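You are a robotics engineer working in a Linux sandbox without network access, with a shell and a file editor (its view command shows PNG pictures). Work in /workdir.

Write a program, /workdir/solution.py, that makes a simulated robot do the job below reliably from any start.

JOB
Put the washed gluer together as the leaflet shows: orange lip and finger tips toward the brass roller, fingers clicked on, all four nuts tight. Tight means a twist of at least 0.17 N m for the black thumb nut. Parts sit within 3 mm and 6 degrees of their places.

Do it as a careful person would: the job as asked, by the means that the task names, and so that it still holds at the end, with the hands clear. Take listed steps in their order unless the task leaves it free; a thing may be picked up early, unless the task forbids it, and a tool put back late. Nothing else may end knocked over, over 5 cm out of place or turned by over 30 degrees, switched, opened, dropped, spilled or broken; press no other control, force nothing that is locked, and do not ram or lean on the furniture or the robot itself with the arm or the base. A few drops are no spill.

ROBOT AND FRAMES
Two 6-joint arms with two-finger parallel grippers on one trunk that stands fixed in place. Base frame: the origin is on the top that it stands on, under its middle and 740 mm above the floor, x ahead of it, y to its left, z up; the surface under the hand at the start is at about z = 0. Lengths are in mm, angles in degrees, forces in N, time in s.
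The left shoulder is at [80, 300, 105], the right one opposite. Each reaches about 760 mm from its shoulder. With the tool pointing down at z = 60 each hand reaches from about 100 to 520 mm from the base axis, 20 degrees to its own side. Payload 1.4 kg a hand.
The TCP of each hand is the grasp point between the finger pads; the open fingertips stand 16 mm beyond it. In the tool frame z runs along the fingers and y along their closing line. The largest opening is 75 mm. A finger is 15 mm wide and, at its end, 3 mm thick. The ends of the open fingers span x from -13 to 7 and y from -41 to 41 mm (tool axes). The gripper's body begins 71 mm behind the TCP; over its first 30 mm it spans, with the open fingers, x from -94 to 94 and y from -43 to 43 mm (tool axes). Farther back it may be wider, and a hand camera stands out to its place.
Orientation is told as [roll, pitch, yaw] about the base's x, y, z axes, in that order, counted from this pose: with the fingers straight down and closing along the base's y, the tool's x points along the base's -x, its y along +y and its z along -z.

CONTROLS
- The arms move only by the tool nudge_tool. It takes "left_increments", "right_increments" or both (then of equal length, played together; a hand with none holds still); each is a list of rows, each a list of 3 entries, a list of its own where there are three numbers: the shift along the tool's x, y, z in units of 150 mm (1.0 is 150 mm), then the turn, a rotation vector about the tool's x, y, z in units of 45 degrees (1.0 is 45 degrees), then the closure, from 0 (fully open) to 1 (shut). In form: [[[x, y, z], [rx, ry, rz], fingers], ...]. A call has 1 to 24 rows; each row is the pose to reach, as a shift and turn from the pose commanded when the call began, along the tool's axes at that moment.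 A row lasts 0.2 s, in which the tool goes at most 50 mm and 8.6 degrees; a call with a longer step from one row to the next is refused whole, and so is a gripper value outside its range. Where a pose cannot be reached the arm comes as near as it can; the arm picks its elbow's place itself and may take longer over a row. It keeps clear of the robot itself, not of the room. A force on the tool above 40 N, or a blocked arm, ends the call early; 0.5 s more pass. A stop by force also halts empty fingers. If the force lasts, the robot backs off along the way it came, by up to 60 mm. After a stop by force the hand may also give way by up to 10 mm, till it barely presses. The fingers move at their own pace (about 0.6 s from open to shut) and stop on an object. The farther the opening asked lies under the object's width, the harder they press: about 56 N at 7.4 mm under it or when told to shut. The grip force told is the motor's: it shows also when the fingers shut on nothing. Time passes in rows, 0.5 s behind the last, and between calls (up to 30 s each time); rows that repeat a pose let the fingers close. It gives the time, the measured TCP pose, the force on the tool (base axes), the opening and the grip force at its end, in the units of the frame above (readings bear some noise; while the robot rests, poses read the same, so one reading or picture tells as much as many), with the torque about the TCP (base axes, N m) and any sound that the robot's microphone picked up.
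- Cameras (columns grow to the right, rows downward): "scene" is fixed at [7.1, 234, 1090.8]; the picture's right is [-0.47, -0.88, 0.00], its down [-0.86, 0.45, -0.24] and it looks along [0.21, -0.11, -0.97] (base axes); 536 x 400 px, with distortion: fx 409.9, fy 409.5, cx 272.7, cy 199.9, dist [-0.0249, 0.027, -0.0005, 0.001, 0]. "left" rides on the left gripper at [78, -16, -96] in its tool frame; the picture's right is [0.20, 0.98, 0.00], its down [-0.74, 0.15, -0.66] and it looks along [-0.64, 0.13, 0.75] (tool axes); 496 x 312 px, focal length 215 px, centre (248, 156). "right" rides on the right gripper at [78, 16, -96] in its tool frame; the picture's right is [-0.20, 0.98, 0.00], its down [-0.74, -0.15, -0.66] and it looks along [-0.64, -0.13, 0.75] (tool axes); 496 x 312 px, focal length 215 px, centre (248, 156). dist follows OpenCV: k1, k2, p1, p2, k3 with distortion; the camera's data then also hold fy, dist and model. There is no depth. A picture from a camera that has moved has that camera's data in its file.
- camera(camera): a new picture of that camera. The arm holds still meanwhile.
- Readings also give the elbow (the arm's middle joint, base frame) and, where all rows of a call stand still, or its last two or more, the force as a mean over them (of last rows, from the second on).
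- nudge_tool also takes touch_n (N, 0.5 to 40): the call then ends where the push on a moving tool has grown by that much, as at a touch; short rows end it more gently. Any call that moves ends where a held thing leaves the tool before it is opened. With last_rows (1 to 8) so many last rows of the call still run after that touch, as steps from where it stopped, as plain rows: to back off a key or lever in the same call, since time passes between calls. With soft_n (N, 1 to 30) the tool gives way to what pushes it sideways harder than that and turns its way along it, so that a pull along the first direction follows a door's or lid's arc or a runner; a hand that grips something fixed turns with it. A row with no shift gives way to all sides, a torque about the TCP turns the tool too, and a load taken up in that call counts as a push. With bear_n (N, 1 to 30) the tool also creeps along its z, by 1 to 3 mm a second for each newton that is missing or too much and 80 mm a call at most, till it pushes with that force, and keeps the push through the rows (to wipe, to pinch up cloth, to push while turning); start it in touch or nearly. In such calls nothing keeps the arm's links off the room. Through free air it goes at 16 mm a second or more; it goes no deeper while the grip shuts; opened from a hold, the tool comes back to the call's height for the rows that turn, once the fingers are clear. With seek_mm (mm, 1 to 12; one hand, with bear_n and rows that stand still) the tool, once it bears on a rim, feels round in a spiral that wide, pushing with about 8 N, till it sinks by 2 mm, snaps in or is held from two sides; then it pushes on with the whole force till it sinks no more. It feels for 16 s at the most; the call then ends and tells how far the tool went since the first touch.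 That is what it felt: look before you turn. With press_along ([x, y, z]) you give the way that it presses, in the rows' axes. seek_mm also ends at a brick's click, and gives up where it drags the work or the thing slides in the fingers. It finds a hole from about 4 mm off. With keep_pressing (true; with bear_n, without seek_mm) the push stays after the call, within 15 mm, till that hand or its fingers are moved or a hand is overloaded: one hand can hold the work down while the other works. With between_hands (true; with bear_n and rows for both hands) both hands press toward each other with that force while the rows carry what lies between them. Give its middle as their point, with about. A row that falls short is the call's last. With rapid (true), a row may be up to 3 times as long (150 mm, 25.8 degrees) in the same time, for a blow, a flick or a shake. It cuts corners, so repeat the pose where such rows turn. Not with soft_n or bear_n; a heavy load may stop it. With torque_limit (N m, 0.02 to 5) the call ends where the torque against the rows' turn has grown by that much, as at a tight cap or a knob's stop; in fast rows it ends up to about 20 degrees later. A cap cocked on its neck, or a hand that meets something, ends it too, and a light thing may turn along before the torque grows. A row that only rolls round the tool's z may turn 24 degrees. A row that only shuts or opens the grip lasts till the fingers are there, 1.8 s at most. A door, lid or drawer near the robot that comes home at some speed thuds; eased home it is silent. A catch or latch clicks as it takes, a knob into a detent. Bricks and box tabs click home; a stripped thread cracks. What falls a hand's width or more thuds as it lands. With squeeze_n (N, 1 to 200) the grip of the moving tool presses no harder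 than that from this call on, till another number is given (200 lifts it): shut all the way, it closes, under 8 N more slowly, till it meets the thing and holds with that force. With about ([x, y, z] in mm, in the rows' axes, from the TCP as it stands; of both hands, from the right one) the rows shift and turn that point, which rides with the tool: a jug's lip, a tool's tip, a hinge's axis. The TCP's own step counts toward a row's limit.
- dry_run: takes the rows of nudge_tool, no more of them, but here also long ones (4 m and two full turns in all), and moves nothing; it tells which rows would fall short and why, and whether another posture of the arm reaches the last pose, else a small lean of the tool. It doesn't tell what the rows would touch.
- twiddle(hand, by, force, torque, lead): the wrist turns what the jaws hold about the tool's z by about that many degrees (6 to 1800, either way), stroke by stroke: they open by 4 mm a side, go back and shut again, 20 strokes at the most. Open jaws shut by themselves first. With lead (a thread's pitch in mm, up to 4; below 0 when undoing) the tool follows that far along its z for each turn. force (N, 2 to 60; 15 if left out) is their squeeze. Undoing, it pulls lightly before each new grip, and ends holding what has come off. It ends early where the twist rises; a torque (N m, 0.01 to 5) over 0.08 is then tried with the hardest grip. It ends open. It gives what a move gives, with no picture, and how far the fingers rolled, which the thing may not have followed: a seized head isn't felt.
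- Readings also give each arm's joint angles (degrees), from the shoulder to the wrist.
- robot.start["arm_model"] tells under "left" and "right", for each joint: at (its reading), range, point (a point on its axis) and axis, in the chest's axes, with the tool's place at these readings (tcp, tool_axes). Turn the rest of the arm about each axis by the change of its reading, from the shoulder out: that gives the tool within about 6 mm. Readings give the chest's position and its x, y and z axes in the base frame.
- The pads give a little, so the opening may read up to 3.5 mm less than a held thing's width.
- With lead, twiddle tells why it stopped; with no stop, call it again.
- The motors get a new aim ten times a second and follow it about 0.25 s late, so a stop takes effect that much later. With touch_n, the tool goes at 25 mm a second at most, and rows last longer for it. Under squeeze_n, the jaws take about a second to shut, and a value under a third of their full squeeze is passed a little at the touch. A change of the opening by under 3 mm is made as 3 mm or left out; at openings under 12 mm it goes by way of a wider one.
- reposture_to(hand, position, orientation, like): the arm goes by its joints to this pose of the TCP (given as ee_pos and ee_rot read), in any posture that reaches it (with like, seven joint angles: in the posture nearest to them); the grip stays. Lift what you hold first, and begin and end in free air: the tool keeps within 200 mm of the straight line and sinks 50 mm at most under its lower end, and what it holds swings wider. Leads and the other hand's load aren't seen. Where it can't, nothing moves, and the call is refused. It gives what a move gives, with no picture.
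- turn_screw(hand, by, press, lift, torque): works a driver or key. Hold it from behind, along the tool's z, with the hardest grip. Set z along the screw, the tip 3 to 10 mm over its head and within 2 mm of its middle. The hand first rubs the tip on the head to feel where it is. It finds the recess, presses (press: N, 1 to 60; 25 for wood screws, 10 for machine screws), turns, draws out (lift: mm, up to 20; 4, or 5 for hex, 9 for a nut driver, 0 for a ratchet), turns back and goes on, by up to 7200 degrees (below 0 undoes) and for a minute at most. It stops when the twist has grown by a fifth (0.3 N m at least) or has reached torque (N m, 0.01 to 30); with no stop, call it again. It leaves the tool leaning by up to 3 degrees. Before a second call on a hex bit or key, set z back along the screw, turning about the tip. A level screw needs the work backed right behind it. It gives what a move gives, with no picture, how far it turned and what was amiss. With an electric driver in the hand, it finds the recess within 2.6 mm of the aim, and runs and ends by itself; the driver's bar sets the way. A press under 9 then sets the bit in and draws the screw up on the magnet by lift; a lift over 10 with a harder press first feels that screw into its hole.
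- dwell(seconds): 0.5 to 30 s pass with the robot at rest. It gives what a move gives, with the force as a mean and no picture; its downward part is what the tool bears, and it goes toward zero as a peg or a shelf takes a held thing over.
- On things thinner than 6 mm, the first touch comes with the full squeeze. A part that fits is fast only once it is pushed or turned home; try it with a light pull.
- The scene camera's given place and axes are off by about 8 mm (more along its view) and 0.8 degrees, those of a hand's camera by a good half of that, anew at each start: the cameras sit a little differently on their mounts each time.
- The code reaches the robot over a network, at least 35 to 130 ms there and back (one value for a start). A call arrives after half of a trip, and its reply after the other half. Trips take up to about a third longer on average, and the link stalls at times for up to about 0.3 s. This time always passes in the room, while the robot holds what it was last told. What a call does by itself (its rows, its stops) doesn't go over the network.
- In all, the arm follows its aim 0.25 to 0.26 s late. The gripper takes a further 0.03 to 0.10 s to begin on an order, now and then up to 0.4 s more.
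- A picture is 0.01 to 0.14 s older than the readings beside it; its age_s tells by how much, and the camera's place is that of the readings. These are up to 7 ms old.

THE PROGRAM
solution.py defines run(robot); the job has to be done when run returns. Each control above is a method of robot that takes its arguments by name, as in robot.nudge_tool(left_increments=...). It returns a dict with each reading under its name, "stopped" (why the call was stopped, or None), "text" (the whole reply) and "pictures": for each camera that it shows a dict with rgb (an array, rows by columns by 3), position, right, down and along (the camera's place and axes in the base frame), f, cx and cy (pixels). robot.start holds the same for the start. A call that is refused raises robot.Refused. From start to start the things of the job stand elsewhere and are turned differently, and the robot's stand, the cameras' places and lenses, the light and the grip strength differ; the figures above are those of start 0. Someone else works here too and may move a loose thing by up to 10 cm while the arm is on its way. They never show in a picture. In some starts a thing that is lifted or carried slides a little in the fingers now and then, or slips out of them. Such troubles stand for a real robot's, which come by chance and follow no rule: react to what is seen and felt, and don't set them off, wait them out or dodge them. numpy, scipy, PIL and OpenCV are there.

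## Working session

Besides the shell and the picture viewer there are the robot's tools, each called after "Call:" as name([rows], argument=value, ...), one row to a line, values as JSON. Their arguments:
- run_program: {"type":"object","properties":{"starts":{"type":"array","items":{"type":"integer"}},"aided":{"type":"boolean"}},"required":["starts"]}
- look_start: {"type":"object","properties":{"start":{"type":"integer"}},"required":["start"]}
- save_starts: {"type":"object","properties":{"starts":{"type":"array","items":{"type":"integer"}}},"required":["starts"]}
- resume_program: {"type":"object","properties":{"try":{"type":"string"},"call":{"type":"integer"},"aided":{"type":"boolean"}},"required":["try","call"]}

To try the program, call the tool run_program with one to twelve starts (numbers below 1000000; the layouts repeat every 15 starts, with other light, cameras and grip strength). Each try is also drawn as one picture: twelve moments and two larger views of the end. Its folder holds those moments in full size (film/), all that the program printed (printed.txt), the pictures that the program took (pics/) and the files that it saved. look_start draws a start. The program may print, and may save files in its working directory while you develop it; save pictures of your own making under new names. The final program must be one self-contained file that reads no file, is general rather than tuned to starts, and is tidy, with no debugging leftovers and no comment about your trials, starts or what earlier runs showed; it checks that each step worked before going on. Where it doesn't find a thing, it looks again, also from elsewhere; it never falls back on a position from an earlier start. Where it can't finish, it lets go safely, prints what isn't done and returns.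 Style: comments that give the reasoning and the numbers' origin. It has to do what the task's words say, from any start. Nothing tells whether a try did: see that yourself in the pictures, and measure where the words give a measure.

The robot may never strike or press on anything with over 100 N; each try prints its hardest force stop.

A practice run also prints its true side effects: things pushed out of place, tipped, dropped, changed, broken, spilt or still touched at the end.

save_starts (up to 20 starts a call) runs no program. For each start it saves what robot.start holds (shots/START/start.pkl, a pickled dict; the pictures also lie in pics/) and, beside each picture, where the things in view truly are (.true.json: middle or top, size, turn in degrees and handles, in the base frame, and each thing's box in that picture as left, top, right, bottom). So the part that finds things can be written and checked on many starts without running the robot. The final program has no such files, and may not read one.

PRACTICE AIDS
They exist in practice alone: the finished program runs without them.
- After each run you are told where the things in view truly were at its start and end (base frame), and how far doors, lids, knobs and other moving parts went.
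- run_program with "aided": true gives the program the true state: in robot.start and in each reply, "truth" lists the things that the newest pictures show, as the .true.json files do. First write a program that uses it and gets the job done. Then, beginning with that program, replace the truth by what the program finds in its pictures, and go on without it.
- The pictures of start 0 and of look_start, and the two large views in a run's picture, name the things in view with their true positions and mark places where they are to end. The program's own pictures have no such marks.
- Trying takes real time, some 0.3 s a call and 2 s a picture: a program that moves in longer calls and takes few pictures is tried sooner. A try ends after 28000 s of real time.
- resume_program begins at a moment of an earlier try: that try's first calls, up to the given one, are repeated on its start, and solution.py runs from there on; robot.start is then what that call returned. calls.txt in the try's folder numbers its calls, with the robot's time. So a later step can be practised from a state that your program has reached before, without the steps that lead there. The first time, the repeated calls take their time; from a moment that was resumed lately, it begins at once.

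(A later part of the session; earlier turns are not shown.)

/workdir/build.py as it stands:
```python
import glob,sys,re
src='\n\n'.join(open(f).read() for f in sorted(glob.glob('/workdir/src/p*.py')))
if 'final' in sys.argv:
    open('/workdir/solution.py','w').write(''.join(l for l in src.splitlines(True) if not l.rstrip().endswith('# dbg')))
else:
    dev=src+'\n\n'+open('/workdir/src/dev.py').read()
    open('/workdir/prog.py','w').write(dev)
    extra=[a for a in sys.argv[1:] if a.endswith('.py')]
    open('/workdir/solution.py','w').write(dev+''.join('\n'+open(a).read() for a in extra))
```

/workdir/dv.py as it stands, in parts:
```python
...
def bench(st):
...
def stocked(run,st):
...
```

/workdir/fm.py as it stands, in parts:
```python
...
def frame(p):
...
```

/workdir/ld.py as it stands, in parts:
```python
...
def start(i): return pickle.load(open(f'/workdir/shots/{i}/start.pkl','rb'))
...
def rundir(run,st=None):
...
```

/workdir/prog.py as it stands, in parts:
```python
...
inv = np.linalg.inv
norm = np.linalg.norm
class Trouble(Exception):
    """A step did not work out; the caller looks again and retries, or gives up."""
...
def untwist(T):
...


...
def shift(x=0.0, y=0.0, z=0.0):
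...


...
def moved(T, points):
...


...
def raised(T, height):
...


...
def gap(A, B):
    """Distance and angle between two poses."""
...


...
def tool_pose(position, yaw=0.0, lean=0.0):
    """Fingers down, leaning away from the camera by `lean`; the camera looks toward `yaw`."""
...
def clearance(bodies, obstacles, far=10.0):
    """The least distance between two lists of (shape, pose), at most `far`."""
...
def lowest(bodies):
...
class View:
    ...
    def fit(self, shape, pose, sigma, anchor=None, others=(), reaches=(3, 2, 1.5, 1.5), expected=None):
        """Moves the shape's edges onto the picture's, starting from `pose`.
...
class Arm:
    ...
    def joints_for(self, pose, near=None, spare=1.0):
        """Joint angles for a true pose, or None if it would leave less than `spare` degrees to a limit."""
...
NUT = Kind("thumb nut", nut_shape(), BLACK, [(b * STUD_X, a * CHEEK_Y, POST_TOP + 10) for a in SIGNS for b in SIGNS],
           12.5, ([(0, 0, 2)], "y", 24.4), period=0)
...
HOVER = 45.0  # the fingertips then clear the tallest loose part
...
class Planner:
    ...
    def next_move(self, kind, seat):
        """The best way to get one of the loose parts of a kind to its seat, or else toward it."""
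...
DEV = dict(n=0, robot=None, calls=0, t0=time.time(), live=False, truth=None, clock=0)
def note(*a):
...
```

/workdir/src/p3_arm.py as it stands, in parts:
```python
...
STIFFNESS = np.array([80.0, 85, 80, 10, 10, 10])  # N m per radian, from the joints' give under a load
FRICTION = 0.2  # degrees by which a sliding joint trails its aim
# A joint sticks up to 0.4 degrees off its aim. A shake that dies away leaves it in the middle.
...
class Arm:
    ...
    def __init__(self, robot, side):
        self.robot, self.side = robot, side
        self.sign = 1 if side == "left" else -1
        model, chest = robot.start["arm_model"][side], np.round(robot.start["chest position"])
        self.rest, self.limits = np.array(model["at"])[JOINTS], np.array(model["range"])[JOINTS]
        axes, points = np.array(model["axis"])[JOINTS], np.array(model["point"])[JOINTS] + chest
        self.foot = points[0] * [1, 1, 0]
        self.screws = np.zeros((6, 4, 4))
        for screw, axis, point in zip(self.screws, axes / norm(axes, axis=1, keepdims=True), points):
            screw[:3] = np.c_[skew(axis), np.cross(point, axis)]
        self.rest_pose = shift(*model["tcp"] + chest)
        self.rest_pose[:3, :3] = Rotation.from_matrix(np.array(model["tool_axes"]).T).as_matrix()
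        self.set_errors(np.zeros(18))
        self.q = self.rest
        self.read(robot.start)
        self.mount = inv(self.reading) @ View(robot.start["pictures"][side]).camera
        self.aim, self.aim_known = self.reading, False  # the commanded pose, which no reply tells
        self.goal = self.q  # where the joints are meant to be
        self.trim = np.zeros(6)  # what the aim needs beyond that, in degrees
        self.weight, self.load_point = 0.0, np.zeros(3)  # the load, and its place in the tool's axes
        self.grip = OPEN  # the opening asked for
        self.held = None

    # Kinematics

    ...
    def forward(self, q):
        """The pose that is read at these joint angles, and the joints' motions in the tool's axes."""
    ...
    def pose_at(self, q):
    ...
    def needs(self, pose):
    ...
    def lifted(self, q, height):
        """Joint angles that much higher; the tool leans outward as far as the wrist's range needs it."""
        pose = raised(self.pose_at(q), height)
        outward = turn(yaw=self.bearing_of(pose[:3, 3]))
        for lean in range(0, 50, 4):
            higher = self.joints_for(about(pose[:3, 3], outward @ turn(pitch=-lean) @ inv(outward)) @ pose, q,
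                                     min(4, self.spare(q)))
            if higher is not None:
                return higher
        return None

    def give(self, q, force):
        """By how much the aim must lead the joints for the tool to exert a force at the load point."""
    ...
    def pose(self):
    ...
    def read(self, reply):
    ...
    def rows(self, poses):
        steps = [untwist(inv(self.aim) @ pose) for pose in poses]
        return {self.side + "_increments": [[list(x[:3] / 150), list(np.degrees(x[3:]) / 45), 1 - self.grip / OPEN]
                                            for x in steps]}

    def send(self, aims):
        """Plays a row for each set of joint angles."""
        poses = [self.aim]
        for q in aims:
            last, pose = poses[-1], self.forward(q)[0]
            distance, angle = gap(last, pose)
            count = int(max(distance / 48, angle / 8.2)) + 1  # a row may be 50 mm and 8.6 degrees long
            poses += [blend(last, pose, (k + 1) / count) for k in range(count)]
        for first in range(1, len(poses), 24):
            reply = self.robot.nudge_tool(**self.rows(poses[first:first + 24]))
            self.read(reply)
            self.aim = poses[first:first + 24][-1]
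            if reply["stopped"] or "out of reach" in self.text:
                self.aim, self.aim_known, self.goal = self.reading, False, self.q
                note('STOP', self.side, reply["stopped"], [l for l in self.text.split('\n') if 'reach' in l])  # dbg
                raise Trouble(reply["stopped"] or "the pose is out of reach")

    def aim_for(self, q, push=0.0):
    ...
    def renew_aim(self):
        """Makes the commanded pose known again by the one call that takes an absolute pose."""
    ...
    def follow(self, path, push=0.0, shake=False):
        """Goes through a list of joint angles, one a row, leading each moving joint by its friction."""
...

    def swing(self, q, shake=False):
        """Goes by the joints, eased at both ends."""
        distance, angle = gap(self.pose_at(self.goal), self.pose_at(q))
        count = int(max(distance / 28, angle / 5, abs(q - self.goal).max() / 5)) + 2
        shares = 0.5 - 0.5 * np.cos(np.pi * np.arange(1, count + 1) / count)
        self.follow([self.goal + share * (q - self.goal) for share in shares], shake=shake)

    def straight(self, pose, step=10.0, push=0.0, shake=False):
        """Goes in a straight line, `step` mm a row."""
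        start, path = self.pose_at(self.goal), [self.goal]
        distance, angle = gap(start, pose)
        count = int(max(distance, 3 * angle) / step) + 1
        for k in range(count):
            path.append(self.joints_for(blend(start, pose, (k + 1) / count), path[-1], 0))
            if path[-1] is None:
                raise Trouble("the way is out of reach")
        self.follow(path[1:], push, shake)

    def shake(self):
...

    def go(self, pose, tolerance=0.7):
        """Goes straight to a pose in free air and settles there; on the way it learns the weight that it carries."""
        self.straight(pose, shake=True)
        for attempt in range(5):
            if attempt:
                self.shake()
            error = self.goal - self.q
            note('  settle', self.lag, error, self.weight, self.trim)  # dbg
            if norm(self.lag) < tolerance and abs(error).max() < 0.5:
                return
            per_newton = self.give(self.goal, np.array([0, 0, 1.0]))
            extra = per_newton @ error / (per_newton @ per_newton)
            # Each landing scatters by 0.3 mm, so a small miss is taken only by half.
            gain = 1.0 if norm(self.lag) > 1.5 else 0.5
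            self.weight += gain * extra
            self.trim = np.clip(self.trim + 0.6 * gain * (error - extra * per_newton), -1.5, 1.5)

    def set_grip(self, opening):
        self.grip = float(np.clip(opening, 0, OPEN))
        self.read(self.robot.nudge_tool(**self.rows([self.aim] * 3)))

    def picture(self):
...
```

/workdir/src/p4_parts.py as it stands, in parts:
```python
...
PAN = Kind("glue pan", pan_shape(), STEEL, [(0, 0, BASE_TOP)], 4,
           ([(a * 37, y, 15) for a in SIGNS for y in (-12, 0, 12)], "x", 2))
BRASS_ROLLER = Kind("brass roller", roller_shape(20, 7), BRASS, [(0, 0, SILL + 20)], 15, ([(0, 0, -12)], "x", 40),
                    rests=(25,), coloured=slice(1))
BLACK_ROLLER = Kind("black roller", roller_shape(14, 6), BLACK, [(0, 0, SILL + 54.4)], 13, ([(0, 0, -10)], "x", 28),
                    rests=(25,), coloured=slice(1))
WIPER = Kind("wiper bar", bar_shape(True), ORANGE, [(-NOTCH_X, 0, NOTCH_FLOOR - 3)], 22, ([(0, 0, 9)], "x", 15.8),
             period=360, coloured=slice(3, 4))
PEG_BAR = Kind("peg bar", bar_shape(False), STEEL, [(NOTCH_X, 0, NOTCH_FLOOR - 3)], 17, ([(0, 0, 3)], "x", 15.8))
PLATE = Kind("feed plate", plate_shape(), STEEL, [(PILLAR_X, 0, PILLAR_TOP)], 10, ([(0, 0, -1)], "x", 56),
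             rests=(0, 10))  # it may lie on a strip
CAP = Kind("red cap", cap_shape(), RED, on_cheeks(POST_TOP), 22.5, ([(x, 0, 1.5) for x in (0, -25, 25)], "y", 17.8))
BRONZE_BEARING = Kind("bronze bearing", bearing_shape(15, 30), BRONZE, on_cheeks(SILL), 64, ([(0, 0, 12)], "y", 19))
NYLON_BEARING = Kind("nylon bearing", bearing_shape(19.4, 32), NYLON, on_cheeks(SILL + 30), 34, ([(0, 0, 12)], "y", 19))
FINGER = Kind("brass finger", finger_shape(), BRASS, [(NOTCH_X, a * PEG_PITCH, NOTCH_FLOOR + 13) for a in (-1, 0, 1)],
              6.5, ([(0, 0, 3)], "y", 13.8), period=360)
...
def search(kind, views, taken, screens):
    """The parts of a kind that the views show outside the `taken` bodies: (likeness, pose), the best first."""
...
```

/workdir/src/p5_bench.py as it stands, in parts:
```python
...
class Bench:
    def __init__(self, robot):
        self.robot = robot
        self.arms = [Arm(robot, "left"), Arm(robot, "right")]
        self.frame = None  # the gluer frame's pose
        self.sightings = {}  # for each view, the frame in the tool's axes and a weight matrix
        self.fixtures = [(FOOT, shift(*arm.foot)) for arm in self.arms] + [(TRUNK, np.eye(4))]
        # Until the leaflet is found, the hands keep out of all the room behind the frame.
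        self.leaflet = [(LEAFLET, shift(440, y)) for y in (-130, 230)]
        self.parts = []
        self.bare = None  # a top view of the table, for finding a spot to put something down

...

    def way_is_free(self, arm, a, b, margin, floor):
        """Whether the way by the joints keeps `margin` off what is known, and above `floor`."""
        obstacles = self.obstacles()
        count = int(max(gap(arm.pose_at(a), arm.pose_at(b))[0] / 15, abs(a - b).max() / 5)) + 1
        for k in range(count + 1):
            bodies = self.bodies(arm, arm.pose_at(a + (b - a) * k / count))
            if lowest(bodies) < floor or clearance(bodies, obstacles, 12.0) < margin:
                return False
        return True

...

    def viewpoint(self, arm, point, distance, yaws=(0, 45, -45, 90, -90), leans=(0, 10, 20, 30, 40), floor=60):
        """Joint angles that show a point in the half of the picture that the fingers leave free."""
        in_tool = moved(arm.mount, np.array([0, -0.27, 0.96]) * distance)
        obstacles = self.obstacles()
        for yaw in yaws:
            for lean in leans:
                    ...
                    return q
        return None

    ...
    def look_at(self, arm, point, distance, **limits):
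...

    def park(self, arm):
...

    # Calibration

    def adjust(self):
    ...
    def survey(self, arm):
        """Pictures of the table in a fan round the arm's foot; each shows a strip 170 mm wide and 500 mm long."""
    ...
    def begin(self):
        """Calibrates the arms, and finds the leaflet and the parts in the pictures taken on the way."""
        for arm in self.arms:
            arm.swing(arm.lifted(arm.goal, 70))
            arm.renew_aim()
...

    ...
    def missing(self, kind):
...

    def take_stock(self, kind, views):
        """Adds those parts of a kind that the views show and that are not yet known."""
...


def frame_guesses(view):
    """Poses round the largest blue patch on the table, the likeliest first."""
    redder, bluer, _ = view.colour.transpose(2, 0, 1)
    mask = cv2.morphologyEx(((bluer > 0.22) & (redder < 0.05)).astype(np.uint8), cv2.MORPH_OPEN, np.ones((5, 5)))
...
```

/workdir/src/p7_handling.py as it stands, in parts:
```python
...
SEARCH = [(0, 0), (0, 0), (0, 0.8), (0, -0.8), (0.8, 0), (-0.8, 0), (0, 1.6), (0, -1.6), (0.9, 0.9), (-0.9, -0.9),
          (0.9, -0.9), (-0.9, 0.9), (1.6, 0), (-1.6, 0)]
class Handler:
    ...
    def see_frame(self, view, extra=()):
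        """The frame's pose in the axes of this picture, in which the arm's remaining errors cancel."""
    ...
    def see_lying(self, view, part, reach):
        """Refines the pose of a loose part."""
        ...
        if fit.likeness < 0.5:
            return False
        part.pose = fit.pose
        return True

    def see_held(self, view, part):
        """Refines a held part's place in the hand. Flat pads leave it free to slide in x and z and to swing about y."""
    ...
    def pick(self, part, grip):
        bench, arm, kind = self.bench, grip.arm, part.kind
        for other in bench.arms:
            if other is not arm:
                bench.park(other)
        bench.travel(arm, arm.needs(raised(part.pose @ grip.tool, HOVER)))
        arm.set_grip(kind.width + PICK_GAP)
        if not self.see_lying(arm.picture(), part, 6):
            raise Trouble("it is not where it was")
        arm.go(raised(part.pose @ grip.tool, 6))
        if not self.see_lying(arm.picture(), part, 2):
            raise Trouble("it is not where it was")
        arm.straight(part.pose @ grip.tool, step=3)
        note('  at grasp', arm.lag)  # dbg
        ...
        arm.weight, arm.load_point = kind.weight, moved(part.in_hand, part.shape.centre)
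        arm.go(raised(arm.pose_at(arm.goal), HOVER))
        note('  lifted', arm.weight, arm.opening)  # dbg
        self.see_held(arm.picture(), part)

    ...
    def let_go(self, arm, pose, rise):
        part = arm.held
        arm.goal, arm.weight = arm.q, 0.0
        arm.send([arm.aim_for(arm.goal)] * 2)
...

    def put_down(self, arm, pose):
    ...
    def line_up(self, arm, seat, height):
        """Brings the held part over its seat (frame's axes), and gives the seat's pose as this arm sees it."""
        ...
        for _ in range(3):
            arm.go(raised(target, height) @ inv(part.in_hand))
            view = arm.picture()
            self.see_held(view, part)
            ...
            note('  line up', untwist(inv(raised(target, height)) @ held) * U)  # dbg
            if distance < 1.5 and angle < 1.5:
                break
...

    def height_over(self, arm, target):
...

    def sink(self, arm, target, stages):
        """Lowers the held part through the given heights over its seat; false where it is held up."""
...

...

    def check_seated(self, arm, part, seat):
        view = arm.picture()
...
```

```bash
cd /workdir
python3 - <<'E'
s=open('src/p3_arm.py').read()
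s=s.replace("FRICTION = 0.2  #","FRICTION = 0.1  #")
a=s.index("    def go(self"); b=s.index("    def set_grip")
s=s[:a]+'''    def go(self, pose, tolerance=0.8):
        """Goes straight to a pose in free air and settles there; on the way it learns the weight that it carries."""
        self.straight(pose, shake=True)
        for attempt in range(5):
            if attempt:
                self.shake()
            lag, error = self.lag, self.goal - self.q
            # Each landing scatters by 0.4 mm, so little is learnt from a small miss.
            gain = 0.9 if norm(lag) > 2.5 else 0.2
            per_newton = self.give(self.goal, np.array([0, 0, 1.0]))
            extra = per_newton @ error / (per_newton @ per_newton)
            self.weight += gain * extra
            self.trim = np.clip(self.trim + 0.5 * gain * (error - extra * per_newton), -1.5, 1.5)
            if norm(lag[:2]) < tolerance and abs(lag[2]) < 2 * tolerance:
                break
        note('   go', attempt, lag, self.weight, self.trim)  # dbg

'''+s[b:]
a=s.index("    def swing(self"); b=s.index("    def straight")
s=s[:a]+'''    def eased(self, a, b):
        """The rows from one set of joint angles to another, slow at both ends."""
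        distance, angle = gap(self.pose_at(a), self.pose_at(b))
        count = int(max(distance / 28, angle / 5, abs(b - a).max() / 5)) + 2
        return [a + share * (b - a) for share in 0.5 - 0.5 * np.cos(np.pi * np.arange(1, count + 1) / count)]

'''+s[b:]
s=s.replace("for lean in range(0, 50, 4):","for lean in range(0, 50, 3):")
s=s.replace('''                self.aim, self.aim_known, self.goal = self.reading, False, self.q
''','''                self.aim, self.goal = self.reading, self.q
                self.aim_known = "now the measured one" in self.text
''')
open('src/p3_arm.py','w').write(s)

s=open('src/p5_bench.py').read()
a=s.index("    def way_is_free"); b=s.index("    def viewpoint")
s=s[:a]+'''    def way_is_free(self, arm, a, b):
        """Whether the way by the joints keeps 12 mm off what is known, and above the loose parts, which may be moved."""
        obstacles = self.obstacles()
        count = int(max(gap(arm.pose_at(a), arm.pose_at(b))[0] / 15, abs(a - b).max() / 5)) + 1
        for k in range(count + 1):
            bodies = self.bodies(arm, arm.pose_at(a + (b - a) * k / count))
            if lowest(bodies) < 42 or clearance(bodies, obstacles, 12.0) < 12:
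                return False
        return True

    def robot_allows(self, arm, path):
        """Asks the robot whether a list of joint angles keeps clear of its own body."""
        path = path[::-(1 + len(path) // 24)][::-1]
        text = self.robot.dry_run(**arm.rows([arm.forward(arm.aim_for(q))[0] for q in path]))["text"]
        note('dry', text[:200]) if "fall short" in text else None  # dbg
        return "fall short" not in text

    def column(self, arm, q):
        """Joint angles from q upward in steps of 15 mm, as far as the arm gets without touching anything."""
        column, obstacles = [q], self.obstacles()
        margin = min(2, clearance(self.bodies(arm, arm.pose_at(q)), obstacles) - 0.5)
        for height in range(15, 215, 15):
            higher = arm.lifted(q, height)
            if higher is None or clearance(self.bodies(arm, arm.pose_at(higher)), obstacles) < margin:
                break
            column.append(higher)
        return column

    def travel(self, arm, q):
        """Takes the arm to these joint angles: up, across at the lowest level that is free, and down."""
        columns = [self.column(arm, end) for end in (arm.goal, q)]
        heights = [np.array([arm.pose_at(each)[2, 3] for each in column]) for column in columns]
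        levels = {tuple(min(len(z) - 1, int((z < level).sum())) for z in heights) for level in range(0, 420, 15)}
        for i, j in sorted(levels):
            up, down = columns[0][:i + 1], columns[1][j::-1]
            if self.way_is_free(arm, up[-1], down[0]):
                across = arm.eased(up[-1], down[0])
                if self.robot_allows(arm, up + across + down):
                    if not arm.aim_known:
                        arm.follow(up)
                        arm.renew_aim()
                        up = up[-1:]
                    return arm.follow(up[1:] + across + down[1:])
        raise Trouble("there is no free way")

'''+s[b:]
s=s.replace("arm.swing(arm.lifted(arm.goal, 70))","arm.follow(arm.eased(arm.goal, arm.lifted(arm.goal, 70)))")
s=s.replace('''

def frame_guesses''','''
    def look_round(self, kind, point):
        """Looks for missing parts of a kind near a point, and failing that on the whole table."""
        views = []
        for arm in sorted(self.arms, key=lambda arm: norm(point[:2] - arm.foot[:2])):
            self.make_room(arm)
            for dx, dy in ((0, 0), (-70, 0), (70, 0), (0, -80), (0, 80)):
                view = self.look_at(arm, np.array([point[0] + dx, point[1] + dy, 0]), 270, leans=(-10, 0, 10, 20, 30))
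                views += [view] if view else []
            if len(views) > 2:
                break
        if views:
            self.take_stock(kind, views)
        if self.missing(kind):
            views = []
            for arm in self.arms:
                self.make_room(arm)
                views += self.survey(arm)
            self.take_stock(kind, views)


def frame_guesses''')
s=s.replace('''    # Calibration
''','''    def make_room(self, arm):
        for other in self.arms:
            if other is not arm:
                self.park(other)

    # Calibration
''')
open('src/p5_bench.py','w').write(s)

s=open('src/p7_handling.py').read()
s=s.replace('''        for other in bench.arms:
            if other is not arm:
                bench.park(other)
''','''        bench.make_room(arm)
''')
s=s.replace('''        if not self.see_lying(arm.picture(), part, 6):
            raise Trouble("it is not where it was")
        arm.go(raised(part.pose @ grip.tool, 6))
        if not self.see_lying(arm.picture(), part, 2):
            raise Trouble("it is not where it was")
''','''        self.see_lying(arm.picture(), part, 7)
        arm.go(raised(part.pose @ grip.tool, 6))
        self.see_lying(arm.picture(), part, 3)
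''')
s=s.replace('''            return False
        part.pose = fit.pose
        return True
''','''            self.bench.lose(part, part.pose)
            raise Trouble("it is not where it was")
        part.pose = fit.pose
''')
a=s.index("    def sink("); b=s.index("    def check_seated")
s=s[:a]+'''    def sink(self, arm, target):
        """Lowers the held part onto its seat with a few newtons, shaking it where it is held up."""
        stalls, height = 0, self.height_over(arm, target)
        log = []  # dbg
        while stalls < 3 and height > 1.0:
            # The arm yields 2 mm to a newton, so 9 mm of lead press with 4.5 N at most.
            goal = max(height - 9, -3)
            arm.straight(raised(target, goal) @ inv(arm.held.in_hand), step=3, push=1.5 * stalls, shake=stalls > 0)
            before, height = height, self.height_over(arm, target)
            stalls = 0 if height < before - 5 else stalls + 1
            log.append('%.1f,%.1f,%.1f' % tuple(untwist(inv(target) @ arm.pose @ arm.held.in_hand)[:3]))  # dbg
        note('  sink', *log)  # dbg
        return height <= 1.0

    def insert(self, arm, seat):
        part, entry = arm.held, arm.held.kind.entry
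        self.bench.travel(arm, arm.needs(raised(self.bench.frame @ seat, entry + 14) @ inv(part.in_hand)))
        self.line_up(arm, seat, entry + 14)
        for dx, dy in SEARCH:
            target = shift(dx, dy) @ self.line_up(arm, seat, entry + 5)
            arm.go(raised(target, entry + 4) @ inv(part.in_hand), tolerance=0.5)
            if self.sink(arm, target):
                return target
        raise Trouble("it does not go in")

'''+s[b:]
s=s.replace("arm.goal, arm.weight = arm.q, 0.0","arm.goal, arm.weight, arm.trim = arm.q, 0.0, np.zeros(6)")
s=s.replace("arm.go(raised(arm.pose_at(arm.goal), HOVER))\n        note('  lifted', arm.weight, arm.opening)  # dbg","arm.go(raised(arm.pose_at(arm.goal), HOVER), tolerance=1.2)\n        note('  lifted', arm.weight, arm.opening)  # dbg")
s=s.replace("arm.go(raised(target, height) @ inv(part.in_hand))\n            view","arm.go(raised(target, height) @ inv(part.in_hand), tolerance=1.2)\n            view")
s=s.replace("if distance < 1.5 and angle < 1.5:","if distance < 3 and angle < 1.5:")
s+='''
    def recover(self):
        """Takes note of a part that has slipped out of a hand."""
        for arm in self.bench.arms:
            part = arm.held
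            if part:
                arm.set_grip(arm.grip)
                if "left the tool" in arm.stop or abs(arm.opening - part.kind.width) > 4:
                    self.bench.lose(part, arm.pose @ part.in_hand)
                    arm.held, arm.weight, arm.trim, arm.load_point = None, 0.0, np.zeros(6), np.zeros(3)
            arm.stop = ""
'''
open('src/p7_handling.py','w').write(s)
s=open('src/p3_arm.py').read()
s=s.replace("        self.held = None\n","        self.held = None\n        self.stop = \"\"  # why a move was last cut short\n")
s=s.replace('''                raise Trouble(reply["stopped"] or "the pose is out of reach")''','''                self.stop = reply["stopped"] or "the pose is out of reach"
                raise Trouble(self.stop)''')
open('src/p3_arm.py','w').write(s)
s=open('src/p5_bench.py').read()
s=s.replace('''    def take_stock(''','''    def lose(self, part, pose):
        self.parts.remove(part)
        self.last_seen[part.kind] = pose[:3, 3]

    def take_stock(''')
s=s.replace("        self.bare = None ","        self.last_seen = {}  # for each kind, where a part of it went missing\n        self.bare = None ")
open('src/p5_bench.py','w').write(s)
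s=open('src/p4_parts.py').read()
s=s.replace('(-12, 0, 12)], "x", 2))','(-12, 0, 12)], "x", 2), 1.6)').replace('([(0, 0, 12)], "y", 19))\nNYLON','([(0, 0, 12)], "y", 19), 1.0)\nNYLON').replace('([(0, 0, -12)], "x", 40),','([(0, 0, -12)], "x", 40), 5.0,')
open('src/p4_parts.py','w').write(s)
E
cat > e2.py <<'E'
@guarded
def run(robot):
    b = Bench(robot); h = Handler(b); pl = Planner(b)
    DEV['world'] = lambda: dict(frame=b.frame, parts=[(p.kind.name, p.pose, p.in_hand, p.fitted) for p in b.parts], leaflet=[p for _, p in b.leaflet])
    b.begin()
    for k in PAN,BRONZE_BEARING,BRASS_ROLLER,WIPER,PEG_BAR,FINGER,NYLON_BEARING,BLACK_ROLLER,CAP,PLATE:
        for seat in k.seats:
            for i in range(6):
              try:
                if b.missing(k): b.look_round(k, b.last_seen.get(k, b.frame[:3, 3]))
                p = pl.next_move(k, seat); arm = p.grip.arm
                note('==', k.name, p.grip.key, p.seated, untwist(p.target)*U)
                h.pick(p.part, p.grip)
                if not p.seated:
                    h.put_down(arm, p.target); continue
                s = inv(b.frame) @ p.target
                t = h.insert(arm, s)
                if k is FINGER:
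                    for f in (5, 10, 15, 20, 25, 15, 0):
                        arm.follow([arm.goal]*2, push=f); note('  push', f, untwist(inv(t) @ arm.pose @ arm.held.in_hand) * U, DEV['reply'][arm.side+'_wrist_force'])
                h.let_go(arm, p.target, k.entry + 14); p.part.fitted = True
                h.check_seated(arm, p.part, s)
                break
              except Trouble as e:
                note('TROUBLE', e); h.recover()
                if any(a.held for a in b.arms): raise
            else: raise Trouble('gave up')
    for a in b.arms: b.park(a)
E
python3 build.py e2.py
cat > nt.py <<'E'
"""compact notes: nt.py run start [regex] [from-regex]"""
import sys,re,ld
t=open(ld.rundir(int(sys.argv[1]),int(sys.argv[2]))+'/notes.txt').read()
pat=sys.argv[3] if len(sys.argv)>3 else '==|TROUBLE|CRASH|sink|seated|SOUND|STOP|lifted|push|stock|cpu'
t=t[re.search(sys.argv[4] if len(sys.argv)>4 else '==',t).start():]
if len(sys.argv)>5: t=t[:re.search(sys.argv[5],t).start()]
for l in t.split('\n'):
    if re.search(pat,l):
        l=re.sub(r'-?\d+\.\d+',lambda m:('%.1f'%float(m[0])).replace('-0.0','0').replace('.0',''),l) if 'share' not in pat else l
        if '==' not in l and 'TROUBLE' not in l: l=re.sub(r'^\[\d+ (p\d+)\]',r'\1',l)
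        print(re.sub(r' +',' ',l).replace('[ ','[')[:170])
E
```

```text
(no output)
```

Call:
run_program(starts=[17,19])

```text
start 17: the program ran to its end; ended at 307 s after 216 calls; force stops 0; side effects: gluer wet is still touched; picture: runs/016_start17/film.png
truly, at the start (base frame, mm): bronze bearing middle [150.0, 425.0, 15.0], turned -115.0 degrees; nylon bearing middle [207.0, -353.0, 16.0], turned -62.0 degrees; bronze bearing middle [344.0, 494.0, 15.0], turned -79.0 degrees; nylon bearing middle [385.0, -317.0, 16.0], turned -52.0 degrees; red cheek cap middle [312.0, -396.0, 5.0], turned -91.0 degrees; steel glue pan middle [239.0, 284.0, 12.0], turned -95.0 degrees; brass glue roller middle [324.0, 315.0, 25.0], turned -90.0 degrees; black rubber roller middle [396.0, 315.0, 25.0], turned -90.0 degrees; orange wiper bar middle [315.0, -179.0, 8.0], turned -91.0 degrees; peg bar middle [372.0, -180.0, 11.0], turned -94.0 degrees; steel feed plate middle [222.0, -163.0, 17.0], turned -96.0 degrees; black thumb nut middle [146.0, 26.0, 7.0], turned -83.0 degrees; black thumb nut middle [222.0, 115.0, 7.0], turned -98.0 degrees; black thumb nut middle [194.0, 42.0, 7.0], turned -95.0 degrees; black thumb nut middle [167.0, -49.0, 7.0], turned -99.0 degrees; brass stripper finger middle [418.0, -109.0, 7.0], turned -9.0 degrees
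truly, at the end (base frame, mm): bronze bearing middle [355.0, -30.0, 41.0], turned -90.0 degrees; nylon bearing middle [207.0, -353.0, 16.0], turned -62.0 degrees; red cheek cap middle [234.0, 459.0, 5.0], turned -62.0 degrees; bronze bearing middle [355.0, 150.0, 41.0], turned -90.0 degrees; nylon bearing middle [385.0, -317.0, 16.0], turned -52.0 degrees; red cheek cap middle [312.0, -396.0, 5.0], turned -91.0 degrees; steel glue pan middle [355.0, 61.0, 26.0], turned 90.0 degrees; brass glue roller middle [323.0, 317.0, 68.0], turned -90.0 degrees; black rubber roller middle [396.0, 315.0, 25.0], turned -90.0 degrees; orange wiper bar middle [315.0, -179.0, 8.0], turned -91.0 degrees; peg bar middle [372.0, -180.0, 11.0], turned -94.0 degrees; steel feed plate middle [222.0, -163.0, 17.0], turned -96.0 degrees; black thumb nut middle [146.0, 26.0, 7.0], turned -83.0 degrees; black thumb nut middle [222.0, 115.0, 7.0], turned -98.0 degrees; black thumb nut middle [194.0, 42.0, 7.0], turned -95.0 degrees; black thumb nut middle [167.0, -49.0, 7.0], turned -99.0 degrees
CRASH <run_path>.Trouble: there is no free way

start 19: the program ran to its end; ended at 379 s after 261 calls; force stops 0; side effects: gluer wet is still touched; picture: runs/016_start19/film.png
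truly, at the start (base frame, mm): nylon bearing middle [379.0, -282.0, 16.0], turned -79.0 degrees; red cheek cap middle [294.0, 482.0, 5.0], turned -75.0 degrees; bronze bearing middle [211.0, 504.0, 15.0], turned -67.0 degrees; nylon bearing middle [485.0, -356.0, 16.0], turned -68.0 degrees; red cheek cap middle [283.0, -390.0, 5.0], turned -108.0 degrees; steel glue pan middle [213.0, 280.0, 12.0], turned -98.0 degrees; brass glue roller middle [324.0, 315.0, 25.0], turned -90.0 degrees; black rubber roller middle [396.0, 315.0, 25.0], turned -90.0 degrees; orange wiper bar middle [291.0, -208.0, 8.0], turned -91.0 degrees; peg bar middle [453.0, -208.0, 11.0], turned -92.0 degrees; steel feed plate middle [106.0, -103.0, 7.0], turned -85.0 degrees; black thumb nut middle [166.0, 96.0, 7.0], turned -105.0 degrees; black thumb nut middle [224.0, 163.0, 7.0], turned -93.0 degrees; black thumb nut middle [186.0, 45.0, 7.0], turned -118.0 degrees; black thumb nut middle [214.0, -57.0, 7.0], turned -74.0 degrees; brass stripper finger middle [476.0, 19.0, 7.0], turned 17.0 degrees
truly, at the end (base frame, mm): bronze bearing middle [355.0, -30.0, 41.0], turned -90.0 degrees; nylon bearing middle [379.0, -282.0, 16.0], turned -79.0 degrees; red cheek cap middle [294.0, 482.0, 5.0], turned -75.0 degrees; bronze bearing middle [355.0, 150.0, 41.0], turned -90.0 degrees; nylon bearing middle [485.0, -356.0, 16.0], turned -68.0 degrees; red cheek cap middle [283.0, -390.0, 5.0], turned -108.0 degrees; steel glue pan middle [355.0, 59.0, 26.0], turned 90.0 degrees; brass glue roller middle [323.0, 314.0, 68.0], turned -90.0 degrees; black rubber roller middle [396.0, 315.0, 25.0], turned -90.0 degrees; orange wiper bar middle [291.0, -208.0, 8.0], turned -91.0 degrees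; peg bar middle [453.0, -208.0, 11.0], turned -92.0 degrees; steel feed plate middle [106.0, -103.0, 7.0], turned -85.0 degrees; black thumb nut middle [166.0, 96.0, 7.0], turned -105.0 degrees; black thumb nut middle [224.0, 163.0, 7.0], turned -93.0 degrees; black thumb nut middle [186.0, 45.0, 7.0], turned -118.0 degrees; black thumb nut middle [214.0, -57.0, 7.0], turned -74.0 degrees
CRASH <run_path>.Trouble: there is no free way
```

```bash
cd /workdir && python3 nt.py 16 19 '==|TROUBLE|sink|seated|SOUND|STOP|lifted|stock|dry' | head -40; python3 nt.py 16 17 'sink|seated|lifted|dry' | head -20
cat > t16.py <<'E'
"""kinematic mock: checks that every planned move has a free way"""
from dv import *
import sys
ORDER=PAN,BRONZE_BEARING,BRASS_ROLLER,WIPER,PEG_BAR,FINGER,NYLON_BEARING,BLACK_ROLLER,CAP,NUT,PLATE
def mock(b):
    b.robot_allows=lambda *a:True
    for a in b.arms:
        def send(aims,a=a): a.q=a.goal
        a.send=send; a.aim_known=True
        a.goal=a.q=a.joints_for(tool_pose(a.foot + [250, a.sign * 60, 185], a.sign * 14, 15))
def test(run,st):
    b=stocked(run,st); mock(b); pl=Planner(b); out=f'{st} '; t0=time.time()
    def tr(a,pose,tag):
        nonlocal out
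        q=a.needs(pose)
        try: b.travel(a,q)
        except Trouble as e:
            out+=f'!{tag}'; 
            if len(sys.argv)>2: print(tag,[len(b.column(a,e)) for e in (a.goal,q)],a.goal,q)
            a.goal=a.q=q
    for k in ORDER:
        out+=f'|{k.name.split()[0][:5]} '
        for seat in k.seats:
            for i in range(3):
                try: p=pl.next_move(k,seat)
                except Trouble as e: out+='FAIL '; break
                a=p.grip.arm; part=p.part
                try: b.make_room(a)
                except Trouble: out+='!park'
                tr(a,raised(part.pose@p.grip.tool,HOVER),'to'); a.opening=k.width; a.held=part; part.in_hand=inv(p.grip.tool); part.pose=None
                tr(a,raised(p.target@p.grip.tool,k.entry+14 if p.seated else HOVER),'carry'); a.held=None; a.opening=k.width+6
                part.pose=p.target; part.fitted=p.seated; out+=f"{a.side[0].upper()}{p.grip.lean}"+(' ' if p.seated else '>')
                if p.seated: break
    return out+f' {time.time()-t0:.0f}s'
if __name__=='__main__':
    from multiprocessing import Pool
    J=[(13,s) for s in (17,18,19,24,26,28,29)]+[(12,s) for s in (15,16,20,21,22,23,25,27)]
    for o in Pool(2).starmap(test,J[:int(sys.argv[1])]): print(o)
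E
export OMP_NUM_THREADS=1 OPENBLAS_NUM_THREADS=1; python3 t16.py 2 v
```

```text
== glue pan ('left', (-37, 0, 15), 180, 7) True [350.1 62 14.1 0. 0. 0.5]
p34 lifted 1.6 2.3
p37 sink -0.3,-0.3,1.1 -0.3,-0.2,-0.9
p38 seated 0.7 243 [0.5 0 -0.5 -0.3 -1.2 -0.3]
[132 p38] == bronze bearing ('left', (0, 0, 12), 0, 7) True [349.3 152 25.8 0. 0. 0.5]
p40 lifted 0.9 18.3
p43 sink 0.5,-0.4,58.8 1,-0.6,49.8 1,0.2,41.8 0.8,-0.2,35.3 0.9,0.1,28.3 1.1,0.1,20.9 0.8,0,13.6 1,0.4,5.1 0.8,0.3,-0.8
p44 seated 0.9 196 [0.1 -0.5 -0.3 -0.2 -0.3 -0.2 ]
[165 p44] == bronze bearing ('left', (0, 0, 12), 180, 14) True [351. -28 25.8 0. 0. -179.5]
[169 p45] TROUBLE it is not where it was
p50 stock bronze bearing 0.9@211,328,-0,6 0.6@365,569,-0,153
[184 p50] == bronze bearing ('left', (0, 0, 12), 0, -7) False [160. 0. 0. 0. 0. 40.]
p52 lifted 1 18.3
[204 p54] == bronze bearing ('right', (0, 0, 12), 0, 7) True [351. -28 25.8 0. 0. 0.5]
p56 lifted 1 18.3
p59 sink 1.3,-0.2,59.5 1.4,1.1,51.5 2.5,0.5,40.9 2.3,1,30.3 2.6,0.7,20.6 3.4,0.4,10.1 3.3,0.9,4.2 3.1,1.2,0.7
p60 seated 0.9 199 [0.6 0.3 0.7 -0.8 -1.4 -0.5]
[238 p60] == brass roller ('left', (0, 0, -12), 0, 7) True [350.1 62 45.8 0. 0. -179.5]
p62 lifted 5.1 39.4
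p63 dry left hand would fall short: row 15 (row 15: joint 4, 6 at its end (1 is at the shoulder); short by 4 mm and 190 degrees; another posture of the arm reaches the la
p63 dry left hand would fall short: row 16 (row 16: joint 4 at its end (1 is at the shoulder); short by 3 mm and 217 degrees; another posture of the arm reaches the last 
p63 dry left hand would fall short: row 16 (row 16: joint 4 at its end (1 is at the shoulder); short by 8 mm and 226 degrees; another posture of the arm reaches the last 
p63 dry left hand would fall short: row 16 (row 16: joint 4 at its end (1 is at the shoulder); short by 5 mm and 256 degrees; another posture of the arm reaches the last 
p63 dry left hand would fall short: row 17 (row 17: joint 4 at its end (1 is at the shoulder); short by 3 mm and 268 degrees; another posture of the arm reaches the last 
p63 dry left hand would fall short: row 17 (row 17: joint 4 at its end (1 is at the shoulder); short by 9 mm and 264 degrees; another posture of the arm reaches the last 
p63 dry left hand would fall short: row 17 (row 17: joint 4 at its end (1 is at the shoulder); short by 5 mm and 284 degrees; another posture of the arm reaches the last 
p63 dry left hand would fall short: row 18 (row 18: joint 4 at its end (1 is at the shoulder); short by 4 mm and 288 degrees; another posture of the arm reaches the last 
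p63 dry left hand would fall short: row 18 (row 18: joint 4 at its end (1 is at the shoulder); short by 12 mm and 288 degrees; another posture of the arm reaches the last
p63 dry left hand would fall short: row 18 (row 18: joint 4 at its end (1 is at the shoulder); short by 6 mm and 307 degrees; another posture of the arm reaches the last 
[260 p63] TROUBLE there is no free way
p35 lifted 1.6 2.4
p38 sink 0.6,0.4,1.8 0.6,0.3,1.7 1.1,1.1,0.8
p39 seated 0.8 218 [-0.8 1.2 0.8 1.1 1 0.1]
p41 lifted 1.1 18.6
p44 sink 0.5,-0.4,60 0.8,0,52.1 1.1,-0.3,44.6 1,-0.5,37.6 1.2,-0.9,31 1.4,-0.6,24.7 1.6,-0.4,18 1.1,-1.3,11.7 1.3,-1.2,4.6 1.6,-0.4,-1.2
p45 seated 0.9 198 [0.3 -0.3 -0.4 -0.1 -0.4 0.3]
p47 lifted 1.2 18.4
p50 sink -0.1,0.6,59.6 -0.8,0.4,48.6 -1,0.4,38.5 -1.6,0.1,27.1 -1.6,0.2,15.4 -1.2,0.8,4.6 -1.2,1,-0.8
p51 seated 1 166 [-0.7 -0.7 -0.9 -1.1 0.8 0.7]
p53 lifted 5 39.4
p54 dry left hand would fall short: row 15 (row 15: joint 4 at its end (1 is at the shoulder); short by 5 mm and 224 degrees; another posture of the arm reaches the last 
p54 dry left hand would fall short: row 16 (row 16: joint 4 at its end (1 is at the shoulder); short by 3 mm and 245 degrees; another posture of the arm reaches the last 
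p54 dry left hand would fall short: row 16 (row 16: joint 4 at its end (1 is at the shoulder); short by 9 mm and 249 degrees; another posture of the arm reaches the last 
p54 dry left hand would fall short: row 16 (row 16: joint 4 at its end (1 is at the shoulder); short by 5 mm and 273 degrees; another posture of the arm reaches the last 
p54 dry left hand would fall short: row 17 (row 17: joint 4 at its end (1 is at the shoulder); short by 3 mm and 279 degrees; another posture of the arm reaches the last 
p54 dry left hand would fall short: row 17 (row 17: joint 4 at its end (1 is at the shoulder); short by 11 mm and 294 degrees; another posture of the arm reaches the last
p54 dry left hand would fall short: row 17 (row 17: joint 4 at its end (1 is at the shoulder); short by 6 mm and 301 degrees; another posture of the arm reaches the last 
p54 dry left hand would fall short: row 18 (row 18: joint 4 at its end (1 is at the shoulder); short by 3 mm and 304 degrees; another posture of the arm reaches the last 
p54 dry left hand would fall short: row 18 (row 18: joint 4 at its end (1 is at the shoulder); short by 11 mm and 300 degrees; another posture of the arm reaches the last
p54 dry left hand would fall short: row 18 (row 18: joint 4 at its end (1 is at the shoulder); short by 7 mm and 305 degrees; another posture of the arm reaches the last Traceback (most recent call last):
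  File "/workdir/t16.py", line 2, in <module>
    from dv import *
  File "/workdir/dv.py", line 1, in <module>
    from prog import *
  File "/workdir/prog.py", line 12, in <module>
    from scipy.spatial import ConvexHull
    from ._kdtree import *
    from ._ckdtree import cKDTree, cKDTreeNode  # type: ignore[import-not-found]
    ^^^^^^^^^^^^^^^^^^^^^^^^^^^^^^^^^^^^^^^^^^
  File "scipy/spatial/_ckdtree.pyx", line 11, in init scipy.spatial._ckdtree
    from ._base import *
    from ._sputils import (asmatrix, check_reshape_kwargs, check_shape,
                           get_sum_dtype, isdense, isscalarlike, _todata,
                           matrix, validateaxis, getdtype, is_pydata_spmatrix)
    from scipy._lib._util import np_long, np_ulong
    from scipy._lib._array_api import (Array, array_namespace, is_lazy_array,
                                       is_numpy, is_marray, xp_result_device,
                                       xp_size, xp_result_type)
    from scipy._lib.array_api_compat import (
    ...<11 lines>...
    )
    from numpy import *  # noqa: F403  # pyright: ignore[reportWildcardImportFromLibrary]
    ^^^^^^^^^^^^^^^^^^^
  File "<frozen importlib._bootstrap>", line 1418, in _handle_fromlist
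  File "<frozen importlib._bootstrap>", line 1420, in _handle_fromlist
    import numpy.f2py as f2py
    from . import diagnose, f2py2e
    from . import (
    ...<8 lines>...
    )
    from .crackfortran import markoutercomma
    from pathlib import Path
    from ._local import *
    import ntpath
  File "<frozen importlib._bootstrap>", line 1360, in _find_and_load
  File "<frozen importlib._bootstrap>", line 1331, in _find_and_load_unlocked
  File "<frozen importlib._bootstrap>", line 935, in _load_unlocked
  File "<frozen importlib._bootstrap>", line 1176, in exec_module
  File "<frozen ntpath>", line 172, in <module>
  File "/workdir/nt.py", line 3, in <module>
    t=open(ld.rundir(int(sys.argv[1]),int(sys.argv[2]))+'/notes.txt').read()
                                      ~~~^^^^^^^^^^^^^
ValueError: invalid literal for int() with base 10: 'v'
```

```bash
cd /workdir && mv nt.py nn.py && rm -rf __pycache__ && python3 - <<'E'
s=open('src/p3_arm.py').read()
s=s.replace('''        steps = [untwist(inv(self.aim) @ pose) for pose in poses]
''','''        steps = [untwist(inv(self.aim) @ pose) for pose in poses]
        for last, x in zip(steps, steps[1:]):
            if norm(x[3:] - last[3:]) > np.pi:  # past half a turn, a rotation vector flips
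                x[3:] *= 1 - 2 * np.pi / norm(x[3:])
''')
open('src/p3_arm.py','w').write(s)
s=open('src/p7_handling.py').read()
s=s.replace('''            if self.sink(arm, target):
                return target
''','''            if self.sink(arm, target):
                view = arm.picture()
                self.see_held(view, part)
                held = view.tool @ part.in_hand
                target = self.see_frame(view, [(part.shape, held)]) @ seat
                note('  bottom', untwist(inv(target) @ held) * U)  # dbg
                return target
''')
open('src/p7_handling.py','w').write(s)
E
python3 build.py e2.py; export OMP_NUM_THREADS=1 OPENBLAS_NUM_THREADS=1; python3 t16.py 6 2>&1 | tail -8
```

```text
17 |glue L7 |bronz L7 L14 |brass L7 |wiper R7 |peg R21 |brass R14 R7>L7 R28>L7 |nylon R0>L7 R7 |black L7 |red L7 R14 |thumb L7 L7 R14 R7 |feed R7  83s
18 |glue L7 |bronz L7 L14 |brass L7 |wiper R7 |peg R14 |brass R14 R21 R-7>L7 |nylon R7>L7 R-7>R7 |black L7 |red L7 R-14>R7 |thumb L7 L7 R14 L14 |feed R7  94s
19 |glue L7 |bronz L7 L14 |brass L7 |wiper R7 |peg R21 |brass R14 R21 L14>L7 |nylon R0>L7 R14 |black L7 |red L7 R14 |thumb L7 L7 R14 L14 |feed L7  85s
24 |glue L7 |bronz L7 L-14>R7 |brass L7 |wiper R7 |peg R21 |brass R14 R21 R28>L7 |nylon R0>L7 R7 |black L7 |red L7 R-14>R14 |thumb L7 L7 R14 L14 |feed R7  93s
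26 |glue L7 |bronz L7 L0>R7 |brass L7 |wiper R7 |peg R21 |brass R14 R21 !carryR-14>!parkL7 |nylon !toR0>L7 R14 |black L7 |red L7 R14 |thumb L7 L7 R14 L14 |feed R7  86s
28 |glue L7 |bronz L7 L14 |brass L7 |wiper R7 |peg R14 |brass R14 R21 R0>L14 |nylon R0>L7 R7 |black L7 |red L7 R-21>R7 |thumb L7 L7 R14 L14 |feed L7  89s
```

```bash
cd /workdir && python3 - <<'E'
s=open('src/p5_bench.py').read()
s=s.replace('''def way_is_free(self, arm, a, b):
        """Whether the way by the joints keeps 12 mm off what is known, and above the loose parts, which may be moved."""''','''def way_is_free(self, arm, a, b, margin):
        """Whether the way by the joints keeps off what is known, and above the loose parts, which may be moved."""''')
s=s.replace("clearance(bodies, obstacles, 12.0) < 12:\n                return False","clearance(bodies, obstacles, 12.0) < margin:\n                return False")
s=s.replace('''        for i, j in sorted(levels):
            up, down = columns[0][:i + 1], columns[1][j::-1]
            if self.way_is_free(arm, up[-1], down[0]):
''','''        # Beside a tall thing there may be no way with 12 mm to spare; then the highest way is the safest.
        ways = [(level, 12) for level in sorted(levels)] + [(level, 0.4) for level in sorted(levels)[:-5:-1]]
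        for (i, j), margin in ways:
            up, down = columns[0][:i + 1], columns[1][j::-1]
            if self.way_is_free(arm, up[-1], down[0], margin):
''')
open('src/p5_bench.py','w').write(s)
E
python3 build.py e2.py; export OMP_NUM_THREADS=1 OPENBLAS_NUM_THREADS=1; python3 -c "
import sys; sys.argv=['','1','v']
from t16 import *
print(test(13,26))"
```

```text
26 |glue L7 |bronz L7 L0>R7 |brass L7 |wiper R7 |peg R21 |brass R14 R21 R-14>L7 |nylon R0>L7 R14 |black L7 |red L7 R14 |thumb L7 L7 R14 L14 |feed R7  87s
```

Call:
run_program(starts=[17,19])

```text
start 17: the program ran to its end; ended at 901 s after 541 calls; force stops 0; side effects: gluer finger1 is still touched; picture: runs/017_start17/film.png
truly, at the start (base frame, mm): bronze bearing middle [150.0, 425.0, 15.0], turned -115.0 degrees; nylon bearing middle [207.0, -353.0, 16.0], turned -62.0 degrees; bronze bearing middle [344.0, 494.0, 15.0], turned -79.0 degrees; nylon bearing middle [385.0, -317.0, 16.0], turned -52.0 degrees; red cheek cap middle [312.0, -396.0, 5.0], turned -91.0 degrees; steel glue pan middle [239.0, 284.0, 12.0], turned -95.0 degrees; brass glue roller middle [324.0, 315.0, 25.0], turned -90.0 degrees; black rubber roller middle [396.0, 315.0, 25.0], turned -90.0 degrees; orange wiper bar middle [315.0, -179.0, 8.0], turned -91.0 degrees; peg bar middle [372.0, -180.0, 11.0], turned -94.0 degrees; steel feed plate middle [222.0, -163.0, 17.0], turned -96.0 degrees; black thumb nut middle [146.0, 26.0, 7.0], turned -83.0 degrees; black thumb nut middle [222.0, 115.0, 7.0], turned -98.0 degrees; black thumb nut middle [194.0, 42.0, 7.0], turned -95.0 degrees; black thumb nut middle [167.0, -49.0, 7.0], turned -99.0 degrees; brass stripper finger middle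 [418.0, -109.0, 7.0], turned -9.0 degrees
truly, at the end (base frame, mm): bronze bearing middle [355.0, -30.0, 41.0], turned -90.0 degrees; nylon bearing middle [207.0, -353.0, 16.0], turned -62.0 degrees; red cheek cap middle [234.0, 459.0, 5.0], turned -62.0 degrees; bronze bearing middle [355.0, 150.0, 41.0], turned -90.0 degrees; nylon bearing middle [385.0, -317.0, 16.0], turned -52.0 degrees; red cheek cap middle [312.0, -396.0, 5.0], turned -91.0 degrees; steel glue pan middle [355.0, 61.0, 26.0], turned 90.0 degrees; brass glue roller middle [354.0, 60.0, 46.0], turned 90.0 degrees; black rubber roller middle [396.0, 315.0, 25.0], turned -90.0 degrees; orange wiper bar middle [316.0, 60.0, 49.0], turned -90.0 degrees; peg bar middle [405.0, 61.0, 52.0], turned -90.0 degrees; steel feed plate middle [222.0, -163.0, 17.0], turned -96.0 degrees; black thumb nut middle [146.0, 26.0, 7.0], turned -83.0 degrees; black thumb nut middle [222.0, 115.0, 7.0], turned -98.0 degrees; black thumb nut middle [194.0, 42.0, 7.0], turned -95.0 degrees; black thumb nut middle [167.0, -49.0, 7.0], turned -99.0 degrees
CRASH <run_path>.Trouble: it does not go in

start 19: the program ran to its end; ended at 940 s after 537 calls; force stops 0; side effects: gluer comb is still touched; picture: runs/017_start19/film.png
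truly, at the start (base frame, mm): nylon bearing middle [379.0, -282.0, 16.0], turned -79.0 degrees; red cheek cap middle [294.0, 482.0, 5.0], turned -75.0 degrees; bronze bearing middle [211.0, 504.0, 15.0], turned -67.0 degrees; nylon bearing middle [485.0, -356.0, 16.0], turned -68.0 degrees; red cheek cap middle [283.0, -390.0, 5.0], turned -108.0 degrees; steel glue pan middle [213.0, 280.0, 12.0], turned -98.0 degrees; brass glue roller middle [324.0, 315.0, 25.0], turned -90.0 degrees; black rubber roller middle [396.0, 315.0, 25.0], turned -90.0 degrees; orange wiper bar middle [291.0, -208.0, 8.0], turned -91.0 degrees; peg bar middle [453.0, -208.0, 11.0], turned -92.0 degrees; steel feed plate middle [106.0, -103.0, 7.0], turned -85.0 degrees; black thumb nut middle [166.0, 96.0, 7.0], turned -105.0 degrees; black thumb nut middle [224.0, 163.0, 7.0], turned -93.0 degrees; black thumb nut middle [186.0, 45.0, 7.0], turned -118.0 degrees; black thumb nut middle [214.0, -57.0, 7.0], turned -74.0 degrees; brass stripper finger middle [476.0, 19.0, 7.0], turned 17.0 degrees
truly, at the end (base frame, mm): bronze bearing middle [355.0, -30.0, 41.0], turned -90.0 degrees; nylon bearing middle [379.0, -282.0, 16.0], turned -79.0 degrees; red cheek cap middle [294.0, 482.0, 5.0], turned -75.0 degrees; bronze bearing middle [355.0, 150.0, 41.0], turned -90.0 degrees; nylon bearing middle [485.0, -356.0, 16.0], turned -68.0 degrees; red cheek cap middle [283.0, -390.0, 5.0], turned -108.0 degrees; steel glue pan middle [355.0, 61.0, 26.0], turned 90.0 degrees; brass glue roller middle [355.0, 61.0, 46.0], turned 90.0 degrees; black rubber roller middle [396.0, 315.0, 25.0], turned -90.0 degrees; orange wiper bar middle [316.0, 59.0, 49.0], turned -90.0 degrees; peg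 bar middle [407.0, 60.0, 60.0], turned -92.0 degrees; steel feed plate middle [106.0, -103.0, 7.0], turned -85.0 degrees; black thumb nut middle [166.0, 96.0, 7.0], turned -105.0 degrees; black thumb nut middle [224.0, 163.0, 7.0], turned -93.0 degrees; black thumb nut middle [186.0, 45.0, 7.0], turned -118.0 degrees; black thumb nut middle [214.0, -57.0, 7.0], turned -74.0 degrees
CRASH <run_path>.Trouble: it does not go in
```

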